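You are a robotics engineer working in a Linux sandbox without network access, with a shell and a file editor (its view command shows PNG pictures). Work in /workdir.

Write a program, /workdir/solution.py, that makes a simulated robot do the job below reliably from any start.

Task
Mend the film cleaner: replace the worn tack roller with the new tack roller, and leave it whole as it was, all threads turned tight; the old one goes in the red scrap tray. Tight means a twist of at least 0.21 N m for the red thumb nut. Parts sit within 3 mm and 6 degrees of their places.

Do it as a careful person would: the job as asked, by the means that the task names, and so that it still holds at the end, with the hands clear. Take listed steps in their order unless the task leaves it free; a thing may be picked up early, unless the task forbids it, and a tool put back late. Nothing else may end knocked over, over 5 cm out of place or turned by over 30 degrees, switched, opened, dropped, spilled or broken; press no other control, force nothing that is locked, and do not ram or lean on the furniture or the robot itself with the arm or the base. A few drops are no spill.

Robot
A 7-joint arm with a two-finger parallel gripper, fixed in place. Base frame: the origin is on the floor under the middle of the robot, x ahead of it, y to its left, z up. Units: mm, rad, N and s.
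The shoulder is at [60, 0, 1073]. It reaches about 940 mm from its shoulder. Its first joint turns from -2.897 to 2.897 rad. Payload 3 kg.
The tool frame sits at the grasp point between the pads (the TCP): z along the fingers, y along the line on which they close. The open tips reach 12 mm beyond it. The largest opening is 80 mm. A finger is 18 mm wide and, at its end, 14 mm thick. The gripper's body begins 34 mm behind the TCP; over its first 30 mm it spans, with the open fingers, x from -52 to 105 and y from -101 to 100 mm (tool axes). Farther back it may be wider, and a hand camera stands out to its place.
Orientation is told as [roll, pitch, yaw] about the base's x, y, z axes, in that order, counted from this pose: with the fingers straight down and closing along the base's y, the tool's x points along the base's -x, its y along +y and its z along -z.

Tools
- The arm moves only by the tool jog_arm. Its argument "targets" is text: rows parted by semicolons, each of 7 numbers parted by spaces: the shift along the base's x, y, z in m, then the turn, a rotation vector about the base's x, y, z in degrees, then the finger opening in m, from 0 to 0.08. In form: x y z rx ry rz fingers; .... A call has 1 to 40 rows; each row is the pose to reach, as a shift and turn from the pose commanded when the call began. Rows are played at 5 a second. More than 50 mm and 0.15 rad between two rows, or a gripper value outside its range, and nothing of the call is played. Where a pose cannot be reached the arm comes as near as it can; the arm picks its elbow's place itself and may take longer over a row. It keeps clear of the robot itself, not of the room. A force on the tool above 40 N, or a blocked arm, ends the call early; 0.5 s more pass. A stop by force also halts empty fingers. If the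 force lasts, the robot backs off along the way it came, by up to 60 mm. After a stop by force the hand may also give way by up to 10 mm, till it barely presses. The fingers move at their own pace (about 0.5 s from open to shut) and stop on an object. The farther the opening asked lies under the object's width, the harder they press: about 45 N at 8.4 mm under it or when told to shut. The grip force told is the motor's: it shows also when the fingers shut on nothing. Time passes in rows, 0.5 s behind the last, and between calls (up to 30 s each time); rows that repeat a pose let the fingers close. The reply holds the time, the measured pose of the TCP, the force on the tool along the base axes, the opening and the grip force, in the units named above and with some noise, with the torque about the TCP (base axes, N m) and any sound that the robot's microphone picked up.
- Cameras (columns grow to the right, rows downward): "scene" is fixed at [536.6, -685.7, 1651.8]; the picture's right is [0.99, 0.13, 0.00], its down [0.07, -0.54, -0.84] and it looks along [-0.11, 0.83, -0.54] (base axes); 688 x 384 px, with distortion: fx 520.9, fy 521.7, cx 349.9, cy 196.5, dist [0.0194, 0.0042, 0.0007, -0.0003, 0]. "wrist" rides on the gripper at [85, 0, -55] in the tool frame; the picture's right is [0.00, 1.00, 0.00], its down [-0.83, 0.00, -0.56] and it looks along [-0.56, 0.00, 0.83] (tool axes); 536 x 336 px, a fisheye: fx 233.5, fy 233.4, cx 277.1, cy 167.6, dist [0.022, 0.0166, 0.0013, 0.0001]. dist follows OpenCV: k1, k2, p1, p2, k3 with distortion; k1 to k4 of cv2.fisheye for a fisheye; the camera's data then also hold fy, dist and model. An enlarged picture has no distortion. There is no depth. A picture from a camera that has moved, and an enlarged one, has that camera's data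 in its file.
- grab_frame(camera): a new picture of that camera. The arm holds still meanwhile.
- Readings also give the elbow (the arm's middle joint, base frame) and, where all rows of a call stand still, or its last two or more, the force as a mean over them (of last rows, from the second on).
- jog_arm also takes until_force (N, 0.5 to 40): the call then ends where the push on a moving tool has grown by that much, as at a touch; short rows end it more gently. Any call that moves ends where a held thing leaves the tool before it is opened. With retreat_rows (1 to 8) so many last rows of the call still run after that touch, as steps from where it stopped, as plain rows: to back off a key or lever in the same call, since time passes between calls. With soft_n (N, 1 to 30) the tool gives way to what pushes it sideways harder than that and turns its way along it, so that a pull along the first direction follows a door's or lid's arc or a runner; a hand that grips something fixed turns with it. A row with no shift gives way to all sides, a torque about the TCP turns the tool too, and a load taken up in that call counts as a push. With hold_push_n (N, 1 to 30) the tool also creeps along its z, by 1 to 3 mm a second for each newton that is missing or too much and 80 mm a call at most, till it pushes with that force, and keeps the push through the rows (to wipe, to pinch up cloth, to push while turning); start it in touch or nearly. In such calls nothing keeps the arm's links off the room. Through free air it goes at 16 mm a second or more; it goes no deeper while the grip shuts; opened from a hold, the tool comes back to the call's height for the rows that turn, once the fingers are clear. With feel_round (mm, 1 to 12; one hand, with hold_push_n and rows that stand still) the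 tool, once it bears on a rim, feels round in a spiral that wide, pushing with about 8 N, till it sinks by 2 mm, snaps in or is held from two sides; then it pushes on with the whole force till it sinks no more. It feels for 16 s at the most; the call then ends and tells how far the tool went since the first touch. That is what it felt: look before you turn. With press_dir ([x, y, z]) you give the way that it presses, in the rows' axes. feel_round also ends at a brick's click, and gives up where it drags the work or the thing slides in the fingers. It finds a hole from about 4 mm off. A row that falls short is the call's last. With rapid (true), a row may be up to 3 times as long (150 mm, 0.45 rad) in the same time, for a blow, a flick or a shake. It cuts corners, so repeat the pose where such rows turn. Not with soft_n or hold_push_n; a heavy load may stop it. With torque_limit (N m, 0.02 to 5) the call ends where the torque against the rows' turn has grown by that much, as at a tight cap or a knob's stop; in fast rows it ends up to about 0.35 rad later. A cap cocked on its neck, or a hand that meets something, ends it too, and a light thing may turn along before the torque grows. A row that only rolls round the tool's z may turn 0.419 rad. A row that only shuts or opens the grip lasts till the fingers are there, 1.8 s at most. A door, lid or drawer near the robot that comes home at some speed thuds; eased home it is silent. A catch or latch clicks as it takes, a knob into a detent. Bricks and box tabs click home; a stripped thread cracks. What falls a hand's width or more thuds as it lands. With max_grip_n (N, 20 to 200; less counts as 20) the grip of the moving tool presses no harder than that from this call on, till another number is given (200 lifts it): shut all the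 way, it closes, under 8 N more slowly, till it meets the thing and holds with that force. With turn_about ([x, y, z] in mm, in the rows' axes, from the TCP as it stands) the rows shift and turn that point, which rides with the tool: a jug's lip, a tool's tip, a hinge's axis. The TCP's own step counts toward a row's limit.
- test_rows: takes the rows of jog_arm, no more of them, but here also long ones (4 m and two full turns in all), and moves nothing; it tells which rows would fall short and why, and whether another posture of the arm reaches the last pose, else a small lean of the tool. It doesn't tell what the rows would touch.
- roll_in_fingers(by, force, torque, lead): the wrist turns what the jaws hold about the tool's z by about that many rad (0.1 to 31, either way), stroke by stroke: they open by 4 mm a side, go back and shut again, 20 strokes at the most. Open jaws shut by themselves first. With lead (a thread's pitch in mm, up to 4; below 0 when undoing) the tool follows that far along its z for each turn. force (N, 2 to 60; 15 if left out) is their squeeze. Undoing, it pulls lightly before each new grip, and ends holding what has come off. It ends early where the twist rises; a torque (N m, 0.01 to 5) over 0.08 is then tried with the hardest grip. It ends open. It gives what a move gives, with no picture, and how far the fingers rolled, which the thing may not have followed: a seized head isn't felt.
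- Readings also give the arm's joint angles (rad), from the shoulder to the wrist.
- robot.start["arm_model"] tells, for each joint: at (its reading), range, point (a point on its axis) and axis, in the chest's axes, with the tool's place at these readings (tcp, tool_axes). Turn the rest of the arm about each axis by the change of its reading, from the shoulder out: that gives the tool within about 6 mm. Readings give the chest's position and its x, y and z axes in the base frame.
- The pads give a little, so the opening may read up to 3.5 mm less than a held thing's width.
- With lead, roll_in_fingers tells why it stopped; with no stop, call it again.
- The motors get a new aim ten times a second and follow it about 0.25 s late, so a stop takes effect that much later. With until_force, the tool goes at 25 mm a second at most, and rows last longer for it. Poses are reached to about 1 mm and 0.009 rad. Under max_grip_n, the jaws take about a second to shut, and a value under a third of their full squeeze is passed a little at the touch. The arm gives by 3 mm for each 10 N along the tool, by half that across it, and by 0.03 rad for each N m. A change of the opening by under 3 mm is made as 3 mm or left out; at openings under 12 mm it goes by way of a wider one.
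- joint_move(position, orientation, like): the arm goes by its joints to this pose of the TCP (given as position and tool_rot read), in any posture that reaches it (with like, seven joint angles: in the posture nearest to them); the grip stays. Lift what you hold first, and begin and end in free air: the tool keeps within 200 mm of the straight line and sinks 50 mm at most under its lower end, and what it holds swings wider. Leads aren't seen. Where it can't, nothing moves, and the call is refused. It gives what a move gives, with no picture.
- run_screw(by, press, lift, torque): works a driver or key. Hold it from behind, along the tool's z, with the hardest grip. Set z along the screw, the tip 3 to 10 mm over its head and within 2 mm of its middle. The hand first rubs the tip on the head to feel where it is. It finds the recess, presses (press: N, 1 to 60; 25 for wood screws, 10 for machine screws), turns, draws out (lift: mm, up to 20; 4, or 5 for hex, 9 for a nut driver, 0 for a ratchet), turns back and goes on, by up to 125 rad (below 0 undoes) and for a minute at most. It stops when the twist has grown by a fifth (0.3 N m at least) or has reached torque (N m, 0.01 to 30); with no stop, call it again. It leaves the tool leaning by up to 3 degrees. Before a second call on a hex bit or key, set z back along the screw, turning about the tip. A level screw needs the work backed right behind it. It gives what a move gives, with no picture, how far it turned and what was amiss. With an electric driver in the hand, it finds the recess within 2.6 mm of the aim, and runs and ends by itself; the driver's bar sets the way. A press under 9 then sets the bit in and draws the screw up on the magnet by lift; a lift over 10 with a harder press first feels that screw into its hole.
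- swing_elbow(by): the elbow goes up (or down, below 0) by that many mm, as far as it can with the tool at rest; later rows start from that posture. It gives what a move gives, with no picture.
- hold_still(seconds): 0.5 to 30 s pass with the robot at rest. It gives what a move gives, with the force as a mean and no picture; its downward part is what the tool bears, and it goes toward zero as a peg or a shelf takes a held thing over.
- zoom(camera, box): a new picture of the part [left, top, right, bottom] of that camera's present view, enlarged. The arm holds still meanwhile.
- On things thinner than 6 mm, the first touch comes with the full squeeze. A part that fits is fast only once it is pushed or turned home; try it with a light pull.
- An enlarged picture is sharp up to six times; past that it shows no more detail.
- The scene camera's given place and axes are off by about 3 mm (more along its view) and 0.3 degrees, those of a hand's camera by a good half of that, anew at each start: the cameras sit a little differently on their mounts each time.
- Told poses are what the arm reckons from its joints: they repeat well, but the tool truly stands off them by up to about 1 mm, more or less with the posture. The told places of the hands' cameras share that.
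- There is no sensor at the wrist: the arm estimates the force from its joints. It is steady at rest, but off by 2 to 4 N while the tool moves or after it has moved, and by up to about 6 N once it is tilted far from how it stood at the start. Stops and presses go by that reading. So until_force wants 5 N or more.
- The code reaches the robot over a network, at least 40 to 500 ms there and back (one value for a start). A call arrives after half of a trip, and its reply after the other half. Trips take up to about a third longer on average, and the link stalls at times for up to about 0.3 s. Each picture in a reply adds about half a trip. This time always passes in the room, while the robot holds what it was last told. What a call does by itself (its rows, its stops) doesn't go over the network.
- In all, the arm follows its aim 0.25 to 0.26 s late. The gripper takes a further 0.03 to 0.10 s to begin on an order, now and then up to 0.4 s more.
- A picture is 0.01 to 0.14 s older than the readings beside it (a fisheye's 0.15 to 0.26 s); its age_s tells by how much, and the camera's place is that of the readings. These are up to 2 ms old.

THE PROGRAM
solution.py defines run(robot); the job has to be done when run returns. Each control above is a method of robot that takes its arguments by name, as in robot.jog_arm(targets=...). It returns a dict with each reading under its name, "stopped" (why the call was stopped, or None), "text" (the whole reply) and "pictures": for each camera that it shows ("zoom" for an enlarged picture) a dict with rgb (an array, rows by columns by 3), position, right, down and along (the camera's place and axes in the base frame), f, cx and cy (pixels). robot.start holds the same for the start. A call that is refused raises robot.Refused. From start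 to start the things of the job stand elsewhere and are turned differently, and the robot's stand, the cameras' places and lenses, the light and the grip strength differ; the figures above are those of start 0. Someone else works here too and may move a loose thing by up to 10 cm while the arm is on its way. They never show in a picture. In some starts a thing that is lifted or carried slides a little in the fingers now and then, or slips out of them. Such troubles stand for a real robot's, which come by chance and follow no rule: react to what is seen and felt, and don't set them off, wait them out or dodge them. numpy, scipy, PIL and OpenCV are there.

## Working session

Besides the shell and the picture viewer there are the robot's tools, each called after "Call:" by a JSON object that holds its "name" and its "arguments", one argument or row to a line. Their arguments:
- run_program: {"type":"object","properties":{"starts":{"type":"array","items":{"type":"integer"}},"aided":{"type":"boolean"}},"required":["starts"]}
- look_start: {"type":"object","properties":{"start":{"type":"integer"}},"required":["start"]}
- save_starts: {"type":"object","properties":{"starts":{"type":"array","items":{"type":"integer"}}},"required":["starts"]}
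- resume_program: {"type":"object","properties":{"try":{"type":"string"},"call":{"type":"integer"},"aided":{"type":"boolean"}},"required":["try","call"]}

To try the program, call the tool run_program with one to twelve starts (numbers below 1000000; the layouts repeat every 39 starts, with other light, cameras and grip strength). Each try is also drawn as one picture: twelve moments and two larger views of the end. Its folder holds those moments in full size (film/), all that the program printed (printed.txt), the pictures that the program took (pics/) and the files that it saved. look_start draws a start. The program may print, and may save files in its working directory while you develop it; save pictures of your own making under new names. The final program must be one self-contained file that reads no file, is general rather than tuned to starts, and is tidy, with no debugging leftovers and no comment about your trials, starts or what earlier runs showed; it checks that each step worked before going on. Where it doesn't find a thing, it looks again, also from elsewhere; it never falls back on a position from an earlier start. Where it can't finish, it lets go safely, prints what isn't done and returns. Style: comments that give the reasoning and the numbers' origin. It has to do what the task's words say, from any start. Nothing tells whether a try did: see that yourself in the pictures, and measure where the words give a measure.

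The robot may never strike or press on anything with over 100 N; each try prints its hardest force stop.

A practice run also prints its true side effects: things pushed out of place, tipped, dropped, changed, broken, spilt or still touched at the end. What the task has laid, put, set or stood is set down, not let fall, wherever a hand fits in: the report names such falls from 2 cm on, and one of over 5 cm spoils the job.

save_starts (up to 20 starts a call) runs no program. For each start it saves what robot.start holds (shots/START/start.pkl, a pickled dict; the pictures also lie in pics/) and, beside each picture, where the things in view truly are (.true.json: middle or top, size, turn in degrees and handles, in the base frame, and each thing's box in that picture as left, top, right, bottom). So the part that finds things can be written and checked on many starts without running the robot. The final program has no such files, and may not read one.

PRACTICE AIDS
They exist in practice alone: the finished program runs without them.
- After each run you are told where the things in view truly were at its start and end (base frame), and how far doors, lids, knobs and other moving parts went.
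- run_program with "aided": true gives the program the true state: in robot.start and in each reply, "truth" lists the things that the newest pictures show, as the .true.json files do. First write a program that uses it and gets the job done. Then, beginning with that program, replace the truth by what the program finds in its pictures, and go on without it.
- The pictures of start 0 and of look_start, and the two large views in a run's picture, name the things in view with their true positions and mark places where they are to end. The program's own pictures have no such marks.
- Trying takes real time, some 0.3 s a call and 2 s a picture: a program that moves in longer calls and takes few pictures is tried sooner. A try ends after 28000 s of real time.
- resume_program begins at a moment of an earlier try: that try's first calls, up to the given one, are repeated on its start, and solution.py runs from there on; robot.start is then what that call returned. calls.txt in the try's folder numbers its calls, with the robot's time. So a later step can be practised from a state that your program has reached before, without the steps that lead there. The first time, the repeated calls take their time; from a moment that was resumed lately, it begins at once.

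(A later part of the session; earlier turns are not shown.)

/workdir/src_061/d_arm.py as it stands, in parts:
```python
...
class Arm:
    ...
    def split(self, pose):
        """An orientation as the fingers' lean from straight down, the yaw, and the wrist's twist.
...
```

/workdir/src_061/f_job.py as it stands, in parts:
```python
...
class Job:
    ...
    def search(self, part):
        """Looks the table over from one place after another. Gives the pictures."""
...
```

Call:
{"name": "run_program", "arguments": {
  "starts": [648,649,650,651,652,653,654,655,656,657,658,659]
}}

```text
start 648: the program ran to its end; ended at 1405 s after 351 calls; force stops 0; side effects: none; picture: runs/062_start648/film.png
truly, at the start (base frame, mm): new tack roller middle [251.0, 768.0, 758.0], turned 54.0 degrees; white adhesive roll middle [506.0, 598.0, 837.0], turned -45.0 degrees; yellow bridge bar middle [506.0, 598.0, 862.0], turned -45.0 degrees; red thumb nut middle [426.0, 677.0, 877.0], turned -45.0 degrees; red thumb nut middle [585.0, 518.0, 877.0], turned -45.0 degrees; worn tack roller middle [506.0, 598.0, 801.0], turned -45.0 degrees; red scrap tray top [732.0, 414.0, 744.0], turned -45.0 degrees
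truly, at the end (base frame, mm): new tack roller middle [505.0, 597.0, 801.0], turned -45.0 degrees; white adhesive roll middle [506.0, 598.0, 837.0], turned -45.0 degrees; yellow bridge bar middle [506.0, 598.0, 862.0], turned -45.0 degrees; red thumb nut middle [426.0, 677.0, 877.0], turned 94.0 degrees; red thumb nut middle [585.0, 518.0, 877.0], turned 79.0 degrees; worn tack roller middle [732.0, 414.0, 762.0], turned -52.0 degrees; red scrap tray top [732.0, 414.0, 744.0], turned -45.0 degrees; leaflet middle [625.0, 807.0, 873.0], turned -49.0 degrees
Trying again: the left thumb nut is not in the fingers.
solution.py:1831: UserWarning: Gimbal lock detected. Setting third angle to zero since it is not possible to uniquely determine all angles.
  if after: L(name, *after(self, r, *a))
Done: take off the left thumb nut.
Done: take off the right thumb nut.
Done: take off the bridge bar.
Done: take off the white adhesive roll.
Done: lay the worn tack roller in the tray.
Done: put in the new tack roller.
Done: put in the white adhesive roll.
Done: put in the bridge bar.
Done: tighten the left thumb nut.
Done: tighten the right thumb nut.

start 649: the program ran to its end; ended at 1400 s after 352 calls; force stops 0; side effects: none; picture: runs/062_start649/film.png
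truly, at the start (base frame, mm): new tack roller middle [216.0, 621.0, 758.0], turned -139.0 degrees; white adhesive roll middle [470.0, 491.0, 837.0], turned -45.0 degrees; yellow bridge bar middle [470.0, 491.0, 862.0], turned -45.0 degrees; red thumb nut middle [391.0, 571.0, 877.0], turned -45.0 degrees; red thumb nut middle [549.0, 412.0, 877.0], turned -45.0 degrees; worn tack roller middle [470.0, 491.0, 801.0], turned -45.0 degrees; red scrap tray top [697.0, 308.0, 744.0], turned -45.0 degrees
truly, at the end (base frame, mm): new tack roller middle [470.0, 491.0, 801.0], turned -45.0 degrees; white adhesive roll middle [470.0, 492.0, 837.0], turned -45.0 degrees; yellow bridge bar middle [469.0, 492.0, 862.0], turned -45.0 degrees; red thumb nut middle [391.0, 571.0, 877.0], turned 58.0 degrees; red thumb nut middle [549.0, 412.0, 877.0], turned 80.0 degrees; worn tack roller middle [704.0, 314.0, 762.0], turned -52.0 degrees; red scrap tray top [697.0, 308.0, 744.0], turned -45.0 degrees
Done: take off the left thumb nut.
Done: take off the right thumb nut.
Done: take off the bridge bar.
Done: take off the white adhesive roll.
Done: lay the worn tack roller in the tray.
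Done: put in the new tack roller.
Done: put in the white adhesive roll.
Done: put in the bridge bar.
Done: tighten the left thumb nut.
Done: tighten the right thumb nut.

start 650: the program ran to its end; ended at 1498 s after 373 calls; force stops 0; side effects: none; picture: runs/062_start650/film.png
truly, at the start (base frame, mm): new tack roller middle [484.0, 622.0, 758.0], turned 16.0 degrees; white adhesive roll middle [541.0, 279.0, 837.0], turned -45.0 degrees; yellow bridge bar middle [541.0, 279.0, 862.0], turned -45.0 degrees; red thumb nut middle [462.0, 358.0, 877.0], turned -45.0 degrees; red thumb nut middle [620.0, 200.0, 877.0], turned -45.0 degrees; worn tack roller middle [541.0, 279.0, 801.0], turned -45.0 degrees; red scrap tray top [767.0, 95.0, 744.0], turned -45.0 degrees
truly, at the end (base frame, mm): new tack roller middle [541.0, 279.0, 801.0], turned -45.0 degrees; white adhesive roll middle [541.0, 280.0, 837.0], turned -45.0 degrees; yellow bridge bar middle [541.0, 279.0, 862.0], turned -45.0 degrees; red thumb nut middle [462.0, 358.0, 877.0], turned 64.0 degrees; red thumb nut middle [620.0, 200.0, 877.0], turned -97.0 degrees; worn tack roller middle [768.0, 95.0, 762.0], turned 135.0 degrees; red scrap tray top [768.0, 95.0, 744.0], turned -45.0 degrees
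Done: take off the left thumb nut.
Done: take off the right thumb nut.
Done: take off the bridge bar.
Done: take off the white adhesive roll.
Done: lay the worn tack roller in the tray.
Done: put in the new tack roller.
Done: put in the white adhesive roll.
Done: put in the bridge bar.
Done: tighten the left thumb nut.
Done: tighten the right thumb nut.

start 651: the program ran to its end; ended at 1452 s after 376 calls; force stops 0; side effects: none; picture: runs/062_start651/film.png
truly, at the start (base frame, mm): new tack roller middle [362.0, 753.0, 758.0], turned 103.0 degrees; white adhesive roll middle [541.0, 562.0, 837.0], turned -45.0 degrees; yellow bridge bar middle [541.0, 562.0, 862.0], turned -45.0 degrees; red thumb nut middle [462.0, 641.0, 877.0], turned -45.0 degrees; red thumb nut middle [620.0, 483.0, 877.0], turned -45.0 degrees; worn tack roller middle [541.0, 562.0, 801.0], turned -45.0 degrees; red scrap tray top [684.0, 412.0, 747.0], turned -135.0 degrees
truly, at the end (base frame, mm): new tack roller middle [541.0, 561.0, 801.0], turned 135.0 degrees; white adhesive roll middle [541.0, 562.0, 837.0], turned -45.0 degrees; yellow bridge bar middle [541.0, 562.0, 862.0], turned -45.0 degrees; red thumb nut middle [462.0, 641.0, 877.0], turned 54.0 degrees; red thumb nut middle [620.0, 483.0, 877.0], turned 13.0 degrees; worn tack roller middle [692.0, 402.0, 765.0], turned 45.0 degrees; red scrap tray top [684.0, 412.0, 747.0], turned -135.0 degrees; red scrap tray middle [684.0, 412.0, 759.0], turned -135.0 degrees
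Done: take off the left thumb nut.
Done: take off the right thumb nut.
Done: take off the bridge bar.
Done: take off the white adhesive roll.
Done: lay the worn tack roller in the tray.
Done: put in the new tack roller.
Done: put in the white adhesive roll.
Done: put in the bridge bar.
Done: tighten the left thumb nut.
Done: tighten the right thumb nut.

start 652: the program ran to its end; ended at 1206 s after 377 calls; force stops 0; side effects: fc new on the floor; picture: runs/062_start652/film.png
truly, at the start (base frame, mm): new tack roller middle [201.0, 544.0, 758.0], turned -154.0 degrees; white adhesive roll middle [470.0, 421.0, 837.0], turned -45.0 degrees; yellow bridge bar middle [470.0, 421.0, 862.0], turned -45.0 degrees; red thumb nut middle [391.0, 500.0, 877.0], turned -45.0 degrees; red thumb nut middle [549.0, 342.0, 877.0], turned -45.0 degrees; worn tack roller middle [470.0, 421.0, 801.0], turned -45.0 degrees; red scrap tray top [697.0, 237.0, 744.0], turned -45.0 degrees
truly, at the end (base frame, mm): new tack roller middle [48.0, 308.0, 18.0], turned 163.0 degrees; white adhesive roll middle [301.0, 675.0, 758.0], turned -45.0 degrees; yellow bridge bar middle [385.0, 230.0, 746.0], turned -45.0 degrees; red thumb nut middle [247.0, 431.0, 749.0], turned -93.0 degrees; red thumb nut middle [565.0, 133.0, 749.0], turned 135.0 degrees; worn tack roller middle [697.0, 236.0, 762.0], turned -45.0 degrees; red scrap tray top [697.0, 237.0, 744.0], turned -45.0 degrees
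Done: take off the left thumb nut.
Done: take off the right thumb nut.
Done: take off the bridge bar.
Done: take off the white adhesive roll.
Done: lay the worn tack roller in the tray.
Trying again: the new tack roller is not in the fingers.
Trying again: the new tack roller is not in the fingers.
Trying again: the new tack roller is nowhere to be seen.
Trying again: the new tack roller is nowhere to be seen.
Trying again: the new tack roller is nowhere to be seen.
Trying again: the new tack roller is nowhere to be seen.
Trying again: the new tack roller is nowhere to be seen.
Trying again: the new tack roller is nowhere to be seen.
Stopped: the new tack roller could not be brought to its place. Not done: put in the new tack roller; put in the white adhesive roll; put in the bridge bar; tighten the left thumb nut; tighten the right thumb nut.

start 653: the program ran to its end; ended at 1390 s after 362 calls; force stops 0; side effects: none; picture: runs/062_start653/film.png
truly, at the start (base frame, mm): new tack roller middle [389.0, 716.0, 758.0], turned 53.0 degrees; white adhesive roll middle [576.0, 456.0, 837.0], turned -45.0 degrees; yellow bridge bar middle [576.0, 456.0, 862.0], turned -45.0 degrees; red thumb nut middle [497.0, 535.0, 877.0], turned -45.0 degrees; red thumb nut middle [655.0, 377.0, 877.0], turned -45.0 degrees; worn tack roller middle [576.0, 456.0, 801.0], turned -45.0 degrees; red scrap tray top [803.0, 272.0, 744.0], turned -45.0 degrees
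truly, at the end (base frame, mm): new tack roller middle [576.0, 456.0, 801.0], turned -45.0 degrees; white adhesive roll middle [576.0, 456.0, 837.0], turned -45.0 degrees; yellow bridge bar middle [576.0, 457.0, 862.0], turned -45.0 degrees; red thumb nut middle [497.0, 535.0, 877.0], turned 67.0 degrees; red thumb nut middle [655.0, 377.0, 877.0], turned 72.0 degrees; worn tack roller middle [804.0, 274.0, 762.0], turned -45.0 degrees; red scrap tray top [803.0, 272.0, 744.0], turned -45.0 degrees
Done: take off the left thumb nut.
Done: take off the right thumb nut.
Done: take off the bridge bar.
Done: take off the white adhesive roll.
Done: lay the worn tack roller in the tray.
Trying again: the new tack roller is not in the fingers.
Done: put in the new tack roller.
Done: put in the white adhesive roll.
Done: put in the bridge bar.
Done: tighten the left thumb nut.
Done: tighten the right thumb nut.

start 654: the program ran to its end; ended at 1472 s after 402 calls; force stops 0; side effects: none; picture: runs/062_start654/film.png
truly, at the start (base frame, mm): new tack roller middle [254.0, 645.0, 758.0], turned 72.0 degrees; white adhesive roll middle [506.0, 456.0, 837.0], turned -45.0 degrees; yellow bridge bar middle [506.0, 456.0, 862.0], turned -45.0 degrees; red thumb nut middle [426.0, 535.0, 877.0], turned -45.0 degrees; red thumb nut middle [585.0, 377.0, 877.0], turned -45.0 degrees; worn tack roller middle [506.0, 456.0, 801.0], turned -45.0 degrees; red scrap tray top [732.0, 272.0, 744.0], turned -45.0 degrees
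truly, at the end (base frame, mm): new tack roller middle [506.0, 455.0, 801.0], turned 135.0 degrees; white adhesive roll middle [505.0, 457.0, 837.0], turned -45.0 degrees; yellow bridge bar middle [506.0, 456.0, 862.0], turned -45.0 degrees; red thumb nut middle [426.0, 535.0, 877.0], turned 67.0 degrees; red thumb nut middle [585.0, 377.0, 877.0], turned 71.0 degrees; worn tack roller middle [733.0, 271.0, 762.0], turned -45.0 degrees; red scrap tray top [732.0, 272.0, 744.0], turned -45.0 degrees
Done: take off the left thumb nut.
Done: take off the right thumb nut.
Done: take off the bridge bar.
Done: take off the white adhesive roll.
Done: lay the worn tack roller in the tray.
Done: put in the new tack roller.
Done: put in the white adhesive roll.
Done: put in the bridge bar.
Done: tighten the left thumb nut.
Done: tighten the right thumb nut.

start 655: the program ran to its end; ended at 1474 s after 362 calls; force stops 0; side effects: none; picture: runs/062_start655/film.png
truly, at the start (base frame, mm): new tack roller middle [478.0, 575.0, 758.0], turned -145.0 degrees; white adhesive roll middle [647.0, 456.0, 837.0], turned -45.0 degrees; yellow bridge bar middle [647.0, 456.0, 862.0], turned -45.0 degrees; red thumb nut middle [568.0, 535.0, 877.0], turned -45.0 degrees; red thumb nut middle [726.0, 377.0, 877.0], turned -45.0 degrees; worn tack roller middle [647.0, 456.0, 801.0], turned -45.0 degrees; red scrap tray top [873.0, 272.0, 744.0], turned -45.0 degrees
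truly, at the end (base frame, mm): new tack roller middle [646.0, 456.0, 801.0], turned 135.0 degrees; white adhesive roll middle [646.0, 456.0, 837.0], turned -45.0 degrees; yellow bridge bar middle [647.0, 457.0, 862.0], turned -45.0 degrees; red thumb nut middle [568.0, 535.0, 877.0], turned 63.0 degrees; red thumb nut middle [726.0, 377.0, 877.0], turned 84.0 degrees; worn tack roller middle [872.0, 289.0, 762.0], turned -44.0 degrees; red scrap tray top [869.0, 268.0, 744.0], turned -45.0 degrees
Done: take off the left thumb nut.
Done: take off the right thumb nut.
Done: take off the bridge bar.
Done: take off the white adhesive roll.
Done: lay the worn tack roller in the tray.
Done: put in the new tack roller.
Done: put in the white adhesive roll.
Done: put in the bridge bar.
Done: tighten the left thumb nut.
Done: tighten the right thumb nut.

start 656: the program ran to its end; ended at 1433 s after 339 calls; force stops 0; side effects: none; picture: runs/062_start656/film.png
truly, at the start (base frame, mm): new tack roller middle [194.0, 687.0, 758.0], turned 56.0 degrees; white adhesive roll middle [435.0, 527.0, 837.0], turned -45.0 degrees; yellow bridge bar middle [435.0, 527.0, 862.0], turned -45.0 degrees; red thumb nut middle [356.0, 606.0, 877.0], turned -45.0 degrees; red thumb nut middle [514.0, 448.0, 877.0], turned -45.0 degrees; worn tack roller middle [435.0, 527.0, 801.0], turned -45.0 degrees; red scrap tray top [661.0, 343.0, 744.0], turned -45.0 degrees
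truly, at the end (base frame, mm): new tack roller middle [435.0, 526.0, 801.0], turned 135.0 degrees; white adhesive roll middle [435.0, 527.0, 837.0], turned -45.0 degrees; yellow bridge bar middle [436.0, 527.0, 862.0], turned -45.0 degrees; red thumb nut middle [356.0, 606.0, 877.0], turned 63.0 degrees; red thumb nut middle [514.0, 448.0, 877.0], turned 77.0 degrees; worn tack roller middle [662.0, 342.0, 762.0], turned 128.0 degrees; red scrap tray top [661.0, 343.0, 744.0], turned -45.0 degrees; leaflet middle [644.0, 641.0, 873.0], turned -43.0 degrees
Done: take off the left thumb nut.
Done: take off the right thumb nut.
Done: take off the bridge bar.
Done: take off the white adhesive roll.
Done: lay the worn tack roller in the tray.
Done: put in the new tack roller.
Done: put in the white adhesive roll.
Done: put in the bridge bar.
Done: tighten the left thumb nut.
Done: tighten the right thumb nut.

start 657: the program ran to its end; ended at 1405 s after 381 calls; force stops 0; side effects: none; picture: runs/062_start657/film.png
truly, at the start (base frame, mm): new tack roller middle [355.0, 609.0, 758.0], turned 139.0 degrees; white adhesive roll middle [541.0, 421.0, 837.0], turned -45.0 degrees; yellow bridge bar middle [541.0, 421.0, 862.0], turned -45.0 degrees; red thumb nut middle [462.0, 500.0, 877.0], turned -45.0 degrees; red thumb nut middle [620.0, 342.0, 877.0], turned -45.0 degrees; worn tack roller middle [541.0, 421.0, 801.0], turned -45.0 degrees; red scrap tray top [767.0, 237.0, 744.0], turned -45.0 degrees
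truly, at the end (base frame, mm): new tack roller middle [541.0, 421.0, 801.0], turned -45.0 degrees; white adhesive roll middle [541.0, 421.0, 837.0], turned -45.0 degrees; yellow bridge bar middle [540.0, 421.0, 862.0], turned -44.0 degrees; red thumb nut middle [462.0, 500.0, 877.0], turned 68.0 degrees; red thumb nut middle [620.0, 342.0, 877.0], turned 79.0 degrees; worn tack roller middle [768.0, 237.0, 762.0], turned -52.0 degrees; red scrap tray top [768.0, 237.0, 744.0], turned -45.0 degrees; leaflet middle [594.0, 652.0, 873.0], turned -44.0 degrees
Done: take off the left thumb nut.
Done: take off the right thumb nut.
Done: take off the bridge bar.
Done: take off the white adhesive roll.
Done: lay the worn tack roller in the tray.
Done: put in the new tack roller.
Done: put in the white adhesive roll.
Done: put in the bridge bar.
Done: tighten the left thumb nut.
Done: tighten the right thumb nut.

start 658: the program ran to its end; ended at 1372 s after 338 calls; force stops 0; side effects: none; picture: runs/062_start658/film.png
truly, at the start (base frame, mm): new tack roller middle [260.0, 704.0, 758.0], turned -173.0 degrees; white adhesive roll middle [506.0, 527.0, 837.0], turned -45.0 degrees; yellow bridge bar middle [506.0, 527.0, 862.0], turned -45.0 degrees; red thumb nut middle [426.0, 606.0, 877.0], turned -45.0 degrees; red thumb nut middle [585.0, 448.0, 877.0], turned -45.0 degrees; worn tack roller middle [506.0, 527.0, 801.0], turned -45.0 degrees; red scrap tray top [732.0, 343.0, 744.0], turned -45.0 degrees
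truly, at the end (base frame, mm): new tack roller middle [506.0, 526.0, 801.0], turned 135.0 degrees; white adhesive roll middle [506.0, 527.0, 837.0], turned 135.0 degrees; yellow bridge bar middle [506.0, 527.0, 862.0], turned -45.0 degrees; red thumb nut middle [426.0, 606.0, 877.0], turned 53.0 degrees; red thumb nut middle [585.0, 448.0, 877.0], turned 80.0 degrees; worn tack roller middle [725.0, 336.0, 762.0], turned 135.0 degrees; red scrap tray top [732.0, 343.0, 744.0], turned -45.0 degrees
Done: take off the left thumb nut.
Done: take off the right thumb nut.
Done: take off the bridge bar.
Done: take off the white adhesive roll.
Done: lay the worn tack roller in the tray.
Done: put in the new tack roller.
Done: put in the white adhesive roll.
Done: put in the bridge bar.
Done: tighten the left thumb nut.
Done: tighten the right thumb nut.

start 659: the program ran to its end; ended at 1390 s after 341 calls; force stops 0; side effects: none; picture: runs/062_start659/film.png
truly, at the start (base frame, mm): new tack roller middle [337.0, 689.0, 758.0], turned 22.0 degrees; white adhesive roll middle [541.0, 491.0, 837.0], turned -45.0 degrees; yellow bridge bar middle [541.0, 491.0, 862.0], turned -45.0 degrees; red thumb nut middle [462.0, 571.0, 877.0], turned -45.0 degrees; red thumb nut middle [620.0, 412.0, 877.0], turned -45.0 degrees; worn tack roller middle [541.0, 491.0, 801.0], turned -45.0 degrees; red scrap tray top [767.0, 308.0, 744.0], turned -45.0 degrees
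truly, at the end (base frame, mm): new tack roller middle [541.0, 492.0, 801.0], turned -45.0 degrees; white adhesive roll middle [541.0, 492.0, 837.0], turned -45.0 degrees; yellow bridge bar middle [540.0, 492.0, 862.0], turned -45.0 degrees; red thumb nut middle [462.0, 571.0, 877.0], turned 41.0 degrees; red thumb nut middle [620.0, 412.0, 877.0], turned 68.0 degrees; worn tack roller middle [767.0, 309.0, 762.0], turned -44.0 degrees; red scrap tray top [768.0, 308.0, 744.0], turned -45.0 degrees
Done: take off the left thumb nut.
Done: take off the right thumb nut.
Done: take off the bridge bar.
Done: take off the white adhesive roll.
Done: lay the worn tack roller in the tray.
Done: put in the new tack roller.
Done: put in the white adhesive roll.
Done: put in the bridge bar.
Done: tighten the left thumb nut.
Done: tighten the right thumb nut.
```

```bash
cd /workdir && awk '/===== new tack/{f=1} f' runs/062_start652/log.txt | head -50 | cut -c1-200
```

```text
  668.5 #157 ===== new tack roller
  668.5 #157 pick new tack roller (-32.3 -627.5 -739.9|r0.0 p-13.0 y45.1)
  668.5 #157  plan_pick (-276.2 -101.3 18.0|r0.0 p-13.0 y71.3) 43.5
  668.5 #157  route 5 175 (-277.1 -104.1 175.0|r0.0 p-20.0 y71.3)
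  678.6 #159  > swing_elbow {'by': 100}  ['out of reach, approached as far as the arm can: row 1'] [3.2, -0.3, 0.5] 43.4  z 914.7 j3,7 [0.623, -1.595]  t: 679.7 679.7
  680.8 #161  spot new tack roller True (-278.2 -103.3 18.0|r0.0 p0.0 y71.5) (0.81, 0.9) n 3 
  680.8 #161  plan_pick (-277.3 -100.4 18.0|r0.0 p-13.0 y71.5) 43.5
  680.8 #161  route 3 81 (-277.3 -100.4 63.0|r0.0 p-13.0 y71.5)
  686.5 #165  settle (-277.0 -100.8 48.8|r0.3 p-13.0 y71.1) want (-276.9 -100.8 48.3|r0.0 p-13.0 y71.4) j3 0.476
  691.9 #167  close_on new tack roller 33.3 42.9 (-276.2 -100.9 18.6|r0.3 p-12.9 y71.2)
  693.7 #168 put_in new tack roller
  693.7 #168  line_up new tack roller (0.0 0.0 136.5|r0.0 p0.0 y0.0)
  693.7 #168   route 3 188 (3.1 -0.0 152.8|r0.3 p-12.9 y-0.1)
  693.7 #169   > jog_arm {} stopped in row 8: the held thing left the tool [] [0.5, 0.2, -0.8] 0.0  z 920.7 j3,7 [0.74, -1.784]   696.0
  696.0 #169   !! line_up the new tack roller is not in the fingers
  696.0 #169  !! put_in the new tack roller is not in the fingers
  696.0 #169 get_clear
  697.4 #170 recover new tack roller
  697.4 #171  > swing_elbow {'by': 100}  ['out of reach, approached as far as the arm can: row 1'] [-0.7, 0.9, -0.4] 0.0  z 939.4 j3,7 [0.771, -1.834]  t: 698.4 698.4
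  698.4 #171  route 3 175 (-276.8 -103.7 175.0|r0.0 p-20.0 y71.2)
  700.9 #174  spot new tack roller True (-203.7 -147.5 18.0|r0.0 p0.0 y82.3) (0.0, 0.1) n 51 
  700.9 #174 pick new tack roller (-32.3 -627.5 -739.9|r0.0 p-13.0 y45.1)
  700.9 #174  plan_pick (-205.2 -144.3 25.2|r-15.0 p0.0 y82.3) 55.5
  700.9 #174  route 3 175 (-203.7 -147.5 175.0|r0.0 p-20.0 y82.3)
  709.7 #177  spot new tack roller True (-203.7 -147.2 18.0|r0.0 p0.0 y82.1) (0.85, 0.93) n 21 
  709.7 #177  plan_pick (-205.2 -144.0 25.2|r-15.0 p0.0 y82.1) 55.5
  709.7 #177  route 3 74 (-216.8 -142.4 68.7|r-15.0 p0.0 y82.1)
  717.2 #181  settle (-213.0 -143.8 54.1|r-14.9 p0.4 y82.5) want (-212.6 -143.4 54.3|r-15.0 p0.0 y82.2) j3 0.616
  722.3 #183  close_on new tack roller 33.3 42.7 (-204.8 -143.8 25.4|r-15.0 p0.3 y82.4)
  724.2 #184 put_in new tack roller
  724.2 #184  line_up new tack roller (0.0 0.0 136.5|r0.0 p0.0 y0.0)
  724.2 #184   park new tack roller (-32.3 -627.5 -739.9|r0.0 p-13.0 y45.1)
  724.2 #184    route 3 88 (-206.4 -223.1 50.3|r-15.0 p0.2 y-0.1)
  733.8 #188    inspect (-209.7 -225.2 42.9|r-0.0 p-1.4 y0.7) (0.75, 0.82) n 3 hold [3.8 1.9 7.2] tool (-206.1 -223.3 50.3|r-15.0 p0.3 y0.2) 
  733.8 #188    set_down (-210.0 -225.0 18.0|r0.0 p0.0 y0.0)
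  735.6 #190     > jog_arm {'until_force': 7} stopped in row 14: FORCE [] [1.1, -1.8, -0.3] 33.3  z 765.2 j3,7 [0.56, -0.927]   738.9
  742.9 #192    route 3 74 (-210.0 -225.0 175.0|r0.0 p-20.0 y-0.4)
  745.2 #194    > swing_elbow {'by': 100}  ['out of reach, approached as far as the arm can: row 1'] [2.5, -0.4, 0.3] 43.4  z 915.2 j3,7 [0.714, -0.675]  t: 746.1 746.1
  747.2 #196    spot new tack roller True (-210.1 -224.3 18.0|r0.0 p0.0 y-0.5) (0.81, 0.94) n 1 
  747.2 #196   pick new tack roller (-32.3 -627.5 -739.9|r0.0 p-13.0 y45.1)
  747.2 #196    plan_pick (-207.1 -224.3 18.0|r0.0 p-13.0 y-0.5) 55.5
  747.2 #197    > swing_elbow {'by': 100}  ['out of reach, approached as far as the arm can: row 1'] [2.4, -0.5, 0.3] 43.4  z 915.3 j3,7 [0.714, -0.675]  t: 748.9 748.9
  748.9 #197    route 3 175 (-210.1 -224.3 175.0|r0.0 p-20.0 y-0.5)
  750.2 #199    > swing_elbow {'by': 100}  ['out of reach, approached as far as the arm can: row 1'] [1.0, -0.1, 1.1] 43.4  z 914.9 j3,7 [0.714, -0.665]  t: 751.0 751.0
  752.1 #201    spot new tack roller True (-210.1 -224.4 18.0|r0.0 p0.0 y-0.4) (0.79, 0.93) n 1 
  752.1 #201    plan_pick (-207.1 -224.4 18.0|r0.0 p-13.0 y-0.4) 55.5
  752.1 #202    > swing_elbow {'by': 100}  ['out of reach, approached as far as the arm can: row 1'] [1.2, -0.1, 1.1] 43.4  z 914.9 j3,7 [0.714, -0.665]  t: 753.7 753.7
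  753.7 #202    route 3 70 (-207.1 -224.4 63.0|r0.0 p-13.0 y-0.4)
  758.0 #206    settle (-207.4 -225.2 48.1|r0.3 p-13.0 y-0.4) want (-207.0 -224.8 48.3|r0.0 p-13.0 y-0.4) j3 0.536
  763.1 #208    close_on new tack roller 33.5 43.1 (-206.6 -224.8 18.9|r0.2 p-13.0 y-0.4)
```

View /workdir/runs/062_start652/film.png

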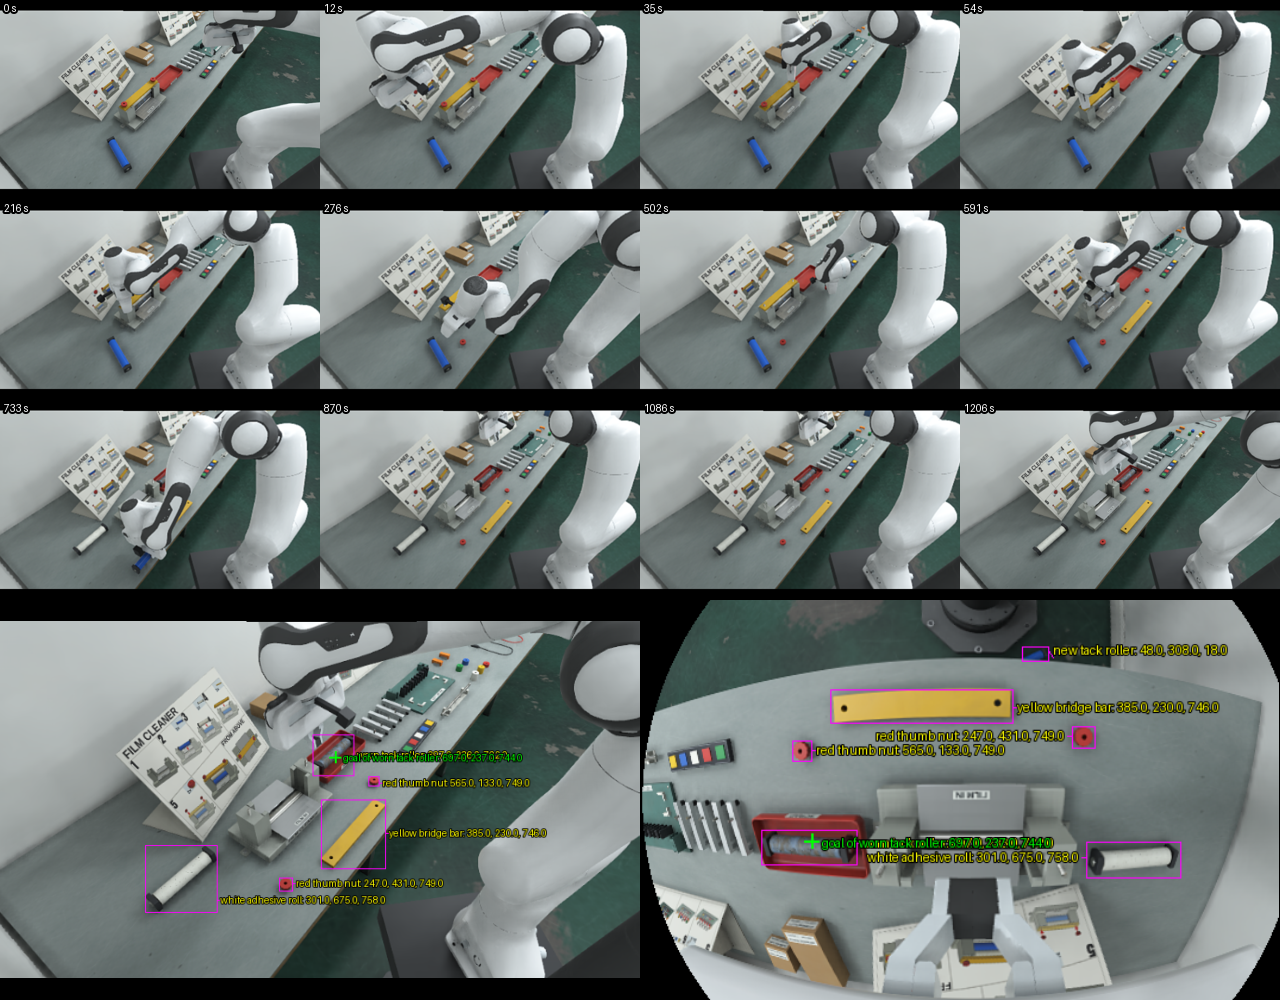

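```bash
cd /workdir && awk '/===== new tack/{f=1} f' runs/062_start652/log.txt | sed -n 51,66p | cut -c1-200; cat lg2.py; grep -h "left the tool" runs/0{4,5,6}*/log.txt | wc -l
```

```text
  765.0 #209   route 3 185 (3.4 -0.0 153.1|r0.2 p-13.0 y-0.1)
  765.0 #210   > jog_arm {} stopped in row 5: the held thing left the tool ['heard: thud'] [0.3, -0.4, -1.4] 0.0  z 858.7 j3,7 [0.698, -0.611]   766.6
  766.6 #210   !! line_up the new tack roller is not in the fingers
  766.6 #210  !! put_in the new tack roller is not in the fingers
  766.6 #210 get_clear
  770.6 #211 recover new tack roller
  770.6 #212  > swing_elbow {'by': 100}  ['out of reach, approached as far as the arm can: row 1'] [0.1, -0.1, -0.2] 0.0  z 939.8 j3,7 [0.724, -0.88]  t: 771.6 771.6
  771.6 #212  route 3 175 (-209.7 -224.6 175.0|r0.0 p-20.0 y-0.3)
  773.1 #214  > swing_elbow {'by': 100}  ['out of reach, approached as far as the arm can: row 1'] [1.5, 0.1, 1.0] 0.0  z 915.2 j3,7 [0.775, -0.675]  t: 774.0 774.0
  775.0 #216  spot new tack roller False False (0.0, 0.1) n 11 
  775.0 #216  search new tack roller
  775.0 #217   > swing_elbow {'by': 100}  ['out of reach, approached as far as the arm can: row 1'] [1.3, 0.1, 1.1] 0.0  z 915.2 j3,7 [0.775, -0.675]  t: 777.2 777.2
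  777.2 #217   route 3 175 (0.0 -40.0 330.0|r0.0 p-15.0 y-90.0)
  784.0 #220   spot new tack roller False False (0.0, 0.1) n 0 
  784.0 #220   route 3 330 (-260.0 -40.0 330.0|r0.0 p-15.0 y-90.0)
  789.9 #223   spot new tack roller False False (0.0, 0.1) n 0 
import sys,glob,re
for f in sorted(glob.glob(f'runs/{sys.argv[1]}_*/log.txt')):
    L=open(f).read().split('\n')
    ev=[re.sub(r'\s+',' ',l)[:130] for l in L if ('!!' in l or ' search ' in l or ' drag ' in l or 'False' in l or 'blocked' in l or 'limit at' in l or 'crack' in l)]
    out=[];last=None
    for e in ev:
        key=re.sub(r'!! \S+','',e)
        if key!=last: out.append(e)
        last=key
    print(f.split('/')[1],L[-2][:40],len(out))
    for e in out[:int(sys.argv[2]) if len(sys.argv)>2 else 6]: print('     ',e)
46
```

```bash
cd /workdir && cat > s1.py <<'P'
import glob,re
rows=[]
for f in sorted(glob.glob('runs/0[3-6]*/log.txt')):
    L=open(f).read().split('\n')
    for i,l in enumerate(L):
        if 'left the tool' in l or ('!! ' in l and 'not in the fingers' in l and 'left the tool' not in ' '.join(L[max(0,i-4):i]) and 'not in the fingers' not in L[i-1]):
            m=None
            for k in range(i,min(i+3,len(L))):
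                m=m or re.search(r'the (.*?) is not in the fingers',L[k])
            if not m: continue
            name=m.group(1).split('the ')[-1]
            z=re.search(r' z (\d+)',l); z=int(z.group(1))-740 if z else -1
            co=[x for x in L[:i] if 'close_on' in x and '!!' not in x]
            if not co: continue
            c=re.search(r'\((-?[\d.]+) (-?[\d.]+) (-?[\d.]+)',co[-1]); t0=float(co[-1].split()[0]); t1=float(l.split()[0])
            res='?'
            for x in L[i:i+40]:
                if ('spot '+name+' True' in x) or ('on_machine '+name+' (' in x) or ('in_tray '+name+' True' in x):
                    r=re.search(r'\((-?[\d.]+) (-?[\d.]+) (-?[\d.]+)',x); res='%s %s %s'%r.groups(); break
            hv=None
            for x in L[i:i+14]:
                if 'route' in x and 'p-20' in x: hv=re.search(r'\((-?[\d.]+) (-?[\d.]+)',x).groups(); break
            print(f.split('/')[1][:12].ljust(12),name[:9].ljust(9),'from',c.groups(),'dt %.0f'%(t1-t0),'z',z,'lost',hv,'->',res)
P
python s1.py | sed "s/'//g" | awk '!s[$0]++' | cut -c1-130
```

```text
030_start126 bridge ba from (30.4, 0.1, 130.0) dt 0 z 156 lost None -> -75.0 -179.5 6.2
030_start126 new tack  from (-462.8, -45.6, 19.1) dt 2 z 184 lost (-316.0, -31.4) -> -355.9 -113.4 17.3
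030_start126 white adh from (-372.0, -179.1, 18.9) dt 2 z 183 lost (-257.3, -122.7) -> -289.1 -135.4 17.8
030_start132 left thum from (-111.9, -0.7, 156.6) dt 5 z 76 lost (-105.7, -164.7) -> -104.1 -163.8 8.4
030_start132 bridge ba from (-330.2, -179.5, 13.5) dt 2 z 93 lost (-359.7, -179.4) -> -359.4 -179.4 5.2
030_start132 left thum from (-105.8, -164.4, 14.3) dt 2 z 115 lost (-106.0, -164.5) -> -92.8 -216.6 8.3
030_start138 new tack  from (-265.3, 3.8, 18.7) dt 2 z 183 lost (-204.5, 3.4) -> -209.1 44.6 17.1
030_start150 white adh from (303.4, -121.1, 17.2) dt 2 z 119 lost (300.8, -121.1) -> 301.5 -123.2 18.1
031_start204 bridge ba from (30.1, -0.5, 130.6) dt 6 z 41 lost (-0.5, -180.1) -> 0.6 -179.2 5.6
031_start204 white adh from (2.8, -0.1, 97.7) dt 12 z 72 lost (-285.5, -179.6) -> -285.9 -179.5 18.4
031_start206 right thu from (111.9, -0.3, 155.5) dt 5 z 100 lost (149.5, -150.0) -> 150.0 -151.2 8.3
031_start206 white adh from (3.1, -0.5, 97.4) dt 9 z 185 lost (30.5, -210.4) -> 28.3 -201.9 18.1
031_start212 new tack  from (-229.2, 114.1, 18.7) dt 2 z 184 lost (-230.7, 112.1) -> -231.9 115.5 17.7
032_start206 bridge ba from (30.3, -0.2, 130.0) dt 5 z 181 lost None -> 90.5 -195.1 6.0
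032_start212 bridge ba from (30.4, -0.3, 130.1) dt 6 z 176 lost (-119.9, -180.0) -> -118.3 -178.5 6.0
033_start301 left thum from (-111.8, -0.1, 153.3) dt 5 z 38 lost (-164.7, -149.8) -> -164.3 -147.5 8.5
033_start301 white adh from (288.1, -105.5, 18.5) dt 2 z 105 lost (284.8, -105.6) -> 285.5 -105.3 18.0
033_start301 left thum from (-166.0, -148.7, 13.4) dt 2 z 50 lost (-165.2, -149.3) -> -165.5 -149.5 8.5
033_start301 left thum from (-165.6, -149.4, 14.1) dt 2 z 164 lost (-165.9, -149.8) -> -164.7 -150.8 8.5
033_start303 new tack  from (-444.7, -90.1, 18.1) dt 2 z 181 lost (-258.0, -52.2) -> -290.4 -176.5 18.0
039_start407 white adh from (3.5, -0.2, 96.3) dt 9 z 123 lost (285.1, -119.3) -> 285.7 -121.7 18.0
039_start409 bridge ba from (30.4, -0.0, 130.3) dt 5 z 121 lost (89.6, -194.6) -> 88.6 -193.4 6.0
040_start413 left thum from (-112.8, -0.2, 153.8) dt 5 z 179 lost (-233.5, -71.3) -> -226.0 -65.6 8.5
040_start413 white adh from (-311.0, -179.4, 18.2) dt 2 z 111 lost (-313.6, -179.4) -> -313.2 -182.0 18.0
040_start419 left thum from (-112.5, 0.1, 156.0) dt 5 z 179 lost (-220.6, -101.0) -> -156.1 -57.2 8.5
040_start420 left thum from (-112.0, -0.0, 155.5) dt 5 z 180 lost (-105.7, -142.8) -> -106.8 -128.6 8.5
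047_start441 left thum from (-111.7, -0.1, 157.6) dt 5 z 40 lost (-239.4, -60.6) -> -227.7 -58.5 8.5
047_start441 bridge ba from (29.8, -0.0, 130.2) dt 5 z 180 lost (-45.4, -178.3) -> -42.0 -168.3 6.0
047_start442 left thum from (-111.8, -0.3, 156.7) dt 11 z 24 lost (-105.1, -164.4) -> -107.1 -206.8 8.5
047_start443 new tack  from (-328.3, 27.5, 24.4) dt 2 z 84 lost (-393.2, -80.9) -> -375.0 -110.2 18.0
047_start444 white adh from (48.5, -195.2, 18.7) dt 2 z 89 lost (44.7, -195.1) -> 45.4 -195.5 18.0
047_start449 left thum from (-112.5, -0.5, 156.2) dt 5 z 173 lost (-104.6, -164.8) -> -104.0 -163.7 8.5
047_start450 left thum from (-194.5, -133.9, 14.4) dt 2 z 180 lost (-134.9, -37.3) -> 111.9 -165.7 14.6
048_start460 bridge ba from (284.1, -195.6, 15.0) dt 2 z 163 lost (254.3, -194.4) -> 255.7 -193.9 6.0
048_start462 new tack  from (-350.1, -4.4, 17.9) dt 2 z 73 lost (-390.1, -105.2) -> -375.9 -99.6 18.0
048_start464 white adh from (340.6, -196.6, 18.9) dt 2 z 182 lost (337.2, -195.2) -> 336.7 -184.4 18.0
048_start464 bridge ba from (-60.6, -209.9, 14.7) dt 2 z 167 lost (-89.4, -210.1) -> -87.0 -210.0 6.0
049_start471 bridge ba from (-45.1, -180.0, 13.6) dt 2 z 179 lost (-72.7, -174.9) -> -74.9 -178.4 6.0
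049_start472 left thum from (-29.8, -165.8, 14.0) dt 2 z 163 lost (-29.9, -165.6) -> 105.1 -163.2 12.3
049_start473 white adh from (287.2, -120.2, 19.5) dt 2 z 183 lost (283.9, -120.0) -> 284.3 -119.4 18.0
049_start475 left thum from (-224.8, -106.4, 13.8) dt 2 z 106 lost (-224.2, -106.3) -> -221.4 -110.1 8.5
049_start477 white adh from (288.6, -119.1, 20.1) dt 2 z 142 lost (284.8, -119.1) -> 286.6 -118.2 18.0
050_start481 right thu from (112.7, -1.0, 156.8) dt 5 z 167 lost (179.6, -134.8) -> 199.8 -89.9 8.5
050_start481 new tack  from (-313.0, -131.3, 25.0) dt 2 z 77 lost (-295.5, -151.8) -> -296.6 -133.9 18.0
050_start481 bridge ba from (134.5, -194.4, 14.2) dt 0 z 28 lost (104.4, -194.5) -> 105.4 -196.9 6.0
050_start482 bridge ba from (30.4, -0.1, 130.5) dt 0 z 146 lost None -> -0.8 0.1 122.2
050_start482 left thum from (-271.2, -90.1, 14.1) dt 2 z 180 lost (-126.0, -8.3) -> -136.9 -135.9 8.5
050_start484 bridge ba from (127.1, -184.2, 13.3) dt 2 z 154 lost (157.0, -184.5) -> 155.3 -185.1 6.0
050_start485 bridge ba from (30.2, -1.0, 130.4) dt 6 z 87 lost (-135.4, -195.6) -> -135.5 -193.4 6.0
050_start485 white adh from (257.9, -149.6, 18.4) dt 2 z 183 lost (241.8, -141.9) -> 254.1 -154.0 18.0
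050_start534 new tack  from (-258.8, 7.2, 18.2) dt 2 z 70 lost (-293.6, -97.4) -> -294.8 -91.8 18.0
050_start544 right thu from (111.4, -0.2, 155.2) dt 5 z 113 lost (44.8, -165.1) -> 26.8 -159.3 14.6
052_start605 left thum from (-105.4, -165.1, 13.5) dt 2 z 179 lost (-111.3, -33.4) -> -104.7 -107.7 8.5
052_start606 right thu from (111.8, -0.5, 156.0) dt 5 z 176 lost (104.8, -165.4) -> 109.3 -165.8 8.5
052_start608 bridge ba from (29.8, -0.2, 129.9) dt 0 z 156 lost None -> 0.2 0.6 121.9
052_start608 left thum from (-225.1, -105.7, 13.8) dt 3 z 180 lost (-139.6, -25.4) -> ?
052_start609 new tack  from (-300.6, -56.0, 17.7) dt 2 z 191 lost (-198.1, -99.1) -> -226.7 -77.7 18.0
054_start636 right thu from (111.8, -0.4, 158.6) dt 5 z 176 lost (179.9, -135.0) -> ?
054_start640 white adh from (2.7, 0.1, 97.4) dt 18 z -1 lost (345.2, -149.2) -> 345.1 -149.3 18.0
054_start644 bridge ba from (-284.4, -194.7, 15.3) dt 2 z 180 lost (-167.8, -103.1) -> -200.8 -122.5 6.0
054_start646 white adh from (-341.7, -104.6, 18.1) dt 2 z 180 lost (-344.7, -104.9) -> -344.0 -104.6 18.0
056_start27  right thu from (111.7, 0.3, 155.9) dt 5 z 180 lost None -> ?
056_start33  right thu from (111.6, 0.1, 155.6) dt 5 z 183 lost None -> ?
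057_start636 left thum from (-255.2, -75.1, 14.8) dt 2 z 179 lost (-132.3, -10.9) -> -158.7 -26.0 8.5
062_start648 left thum from (-111.4, 0.3, 156.3) dt 5 z 168 lost (-165.6, -149.6) -> -102.6 -146.0 14.6
062_start652 new tack  from (-276.2, -100.9, 18.6) dt 2 z 180 lost (-276.8, -103.7) -> -203.7 -147.5 18.0
062_start652 new tack  from (-206.6, -224.8, 18.9) dt 2 z 118 lost (-209.7, -224.6) -> ?
062_start653 new tack  from (-316.4, 54.4, 19.3) dt 2 z 127 lost (-316.0, 51.7) -> -281.8 57.0 18.0
```

```bash
cd /workdir && cat lib.py | head -40; cat r2.py
```

```text
import glob,pickle,sys,os,re
exec(''.join(open(f).read() for f in sorted(glob.glob('/workdir/src/[a-f]_*.py'))))
np.set_printoptions(precision=2, suppress=True, linewidth=200)
def lview(f):
    d=pickle.load(open(f,'rb')); return View(d['picture'],d['pose'],d['screens']),d
def lstate(run,i=0):
    return pickle.load(open(sorted(glob.glob(run+'/state*.pkl'))[i],'rb'))
def toimg(a):  # grid[u,v] -> picture with v up
    return np.ascontiguousarray(np.swapaxes(a,0,1)[::-1])
def draw(v,solids,pose,s=2,crop=None,col=(0,255,0),im=None):
    if im is None: im=cv2.resize(v.picture['rgb'],None,fx=s,fy=s,interpolation=cv2.INTER_CUBIC)
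    eye=moved(inverse(pose),place(v.pose))
    for so in solids:
        for q in v.project(moved(pose,outline(so,eye)[0])):
            if q[0]>=0: cv2.circle(im,tuple(np.round(((q+.5)*s-.5)*16).astype(int)),12,col,-1,cv2.LINE_AA,4)
    return im if crop is None else im[crop[1]*s:crop[3]*s,crop[0]*s:crop[2]*s]
def sheet(ims,cols,out='pics/v.png',w=None):
    if w: ims=[cv2.resize(i,(w,int(w*i.shape[0]/i.shape[1])),interpolation=cv2.INTER_AREA) for i in ims]
    h=max(i.shape[0] for i in ims); w=max(i.shape[1] for i in ims); W=np.zeros((h*((len(ims)+cols-1)//cols),w*cols,3),np.uint8)
    for k,i in enumerate(ims): W[h*(k//cols):h*(k//cols)+i.shape[0],w*(k%cols):w*(k%cols)+i.shape[1]]=i
    cv2.imwrite(out,W[...,::-1])
def shares(views,solids,pose,reach=1.2):
    out=[]
    for v in views:
        row=[]
        for n,pts,nor,pix in find_edges(v,solids,pose,reach):
            m=np.sum(moved(inverse(v.pose)@pose,pts)*nor,axis=1)/np.hypot(0.2,0.35*pix)
            row.append('%d/%d/%d'%((np.abs(m)<3).sum(),len(m),n))
        out.append(row)
    return out
def drawe(v,solids,pose,reach,s=4,crop=None):
    im=draw(v,solids,pose,s,col=(0,255,255))
    for n,pts,nor,pix in find_edges(v,solids,pose,reach):
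        c=moved(inverse(v.pose)@pose,pts); c=c-nor*np.sum(c*nor,axis=1)[:,None]
        for q in v.project(moved(v.pose,c)):
            if q[0]>=0: cv2.circle(im,tuple(np.round(((q+.5)*s-.5)*16).astype(int)),24,(255,0,255),-1,cv2.LINE_AA,4)
    if crop is None:
        q=v.project(moved(pose,np.vstack([x.corners for x in solids]))); q=q[q[:,0]>=0]
        crop=[max(int(a),0) for a in (*(q.min(0)-12),*(q.max(0)+12))]
    return im[crop[1]*s:crop[3]*s,crop[0]*s:crop[2]*s]
from lib import *
rng=np.random.default_rng(0)
bad=0;n=0
for run in sys.argv[1:]:
    L=open(run+'/log.txt').read()
    m=re.search(r'#(\d+) ===== left',L)
    if not m: continue
    j=fromstate(run,int(m.group(1))); b=j.bench; a=j.arm; out=[]
    for part in (*j.nuts,j.bar,j.white):
        W=WORK_GRIPS[part.kind]
        seat=j.over_stud(part.seat) if part.kind=='nut' else part.seat
        a.pose=raised(seat,60)@W; part.seat=None; a.held=part
        calls=[]; f=Bench.parking_spots
        b.parking_spots=lambda *x: (calls.append(1),f(b,*x))[1]
        p=b.plan_parking(part,W,W); q=inverse(j.frame)@p; a.held=None
        ok=0
        for k in range(4):
            part.pose=p@level((*rng.normal(0,1.5,2),0),rng.normal(0,.01)); pl=b.plan_pick(part,W); ok+=pl is not None and pl[1] is W
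        part.pose=p; n+=1; bad+=ok<4
        out.append('%d:(%.0f %.0f y%.0f)%s'%(len(calls),*place(q)[:2],heading(q)/DEG,'' if ok==4 else 'BAD%d'%ok))
    print(run[5:],int(run.split('start')[1])%39,*out,flush=True)
print(bad,n)
```

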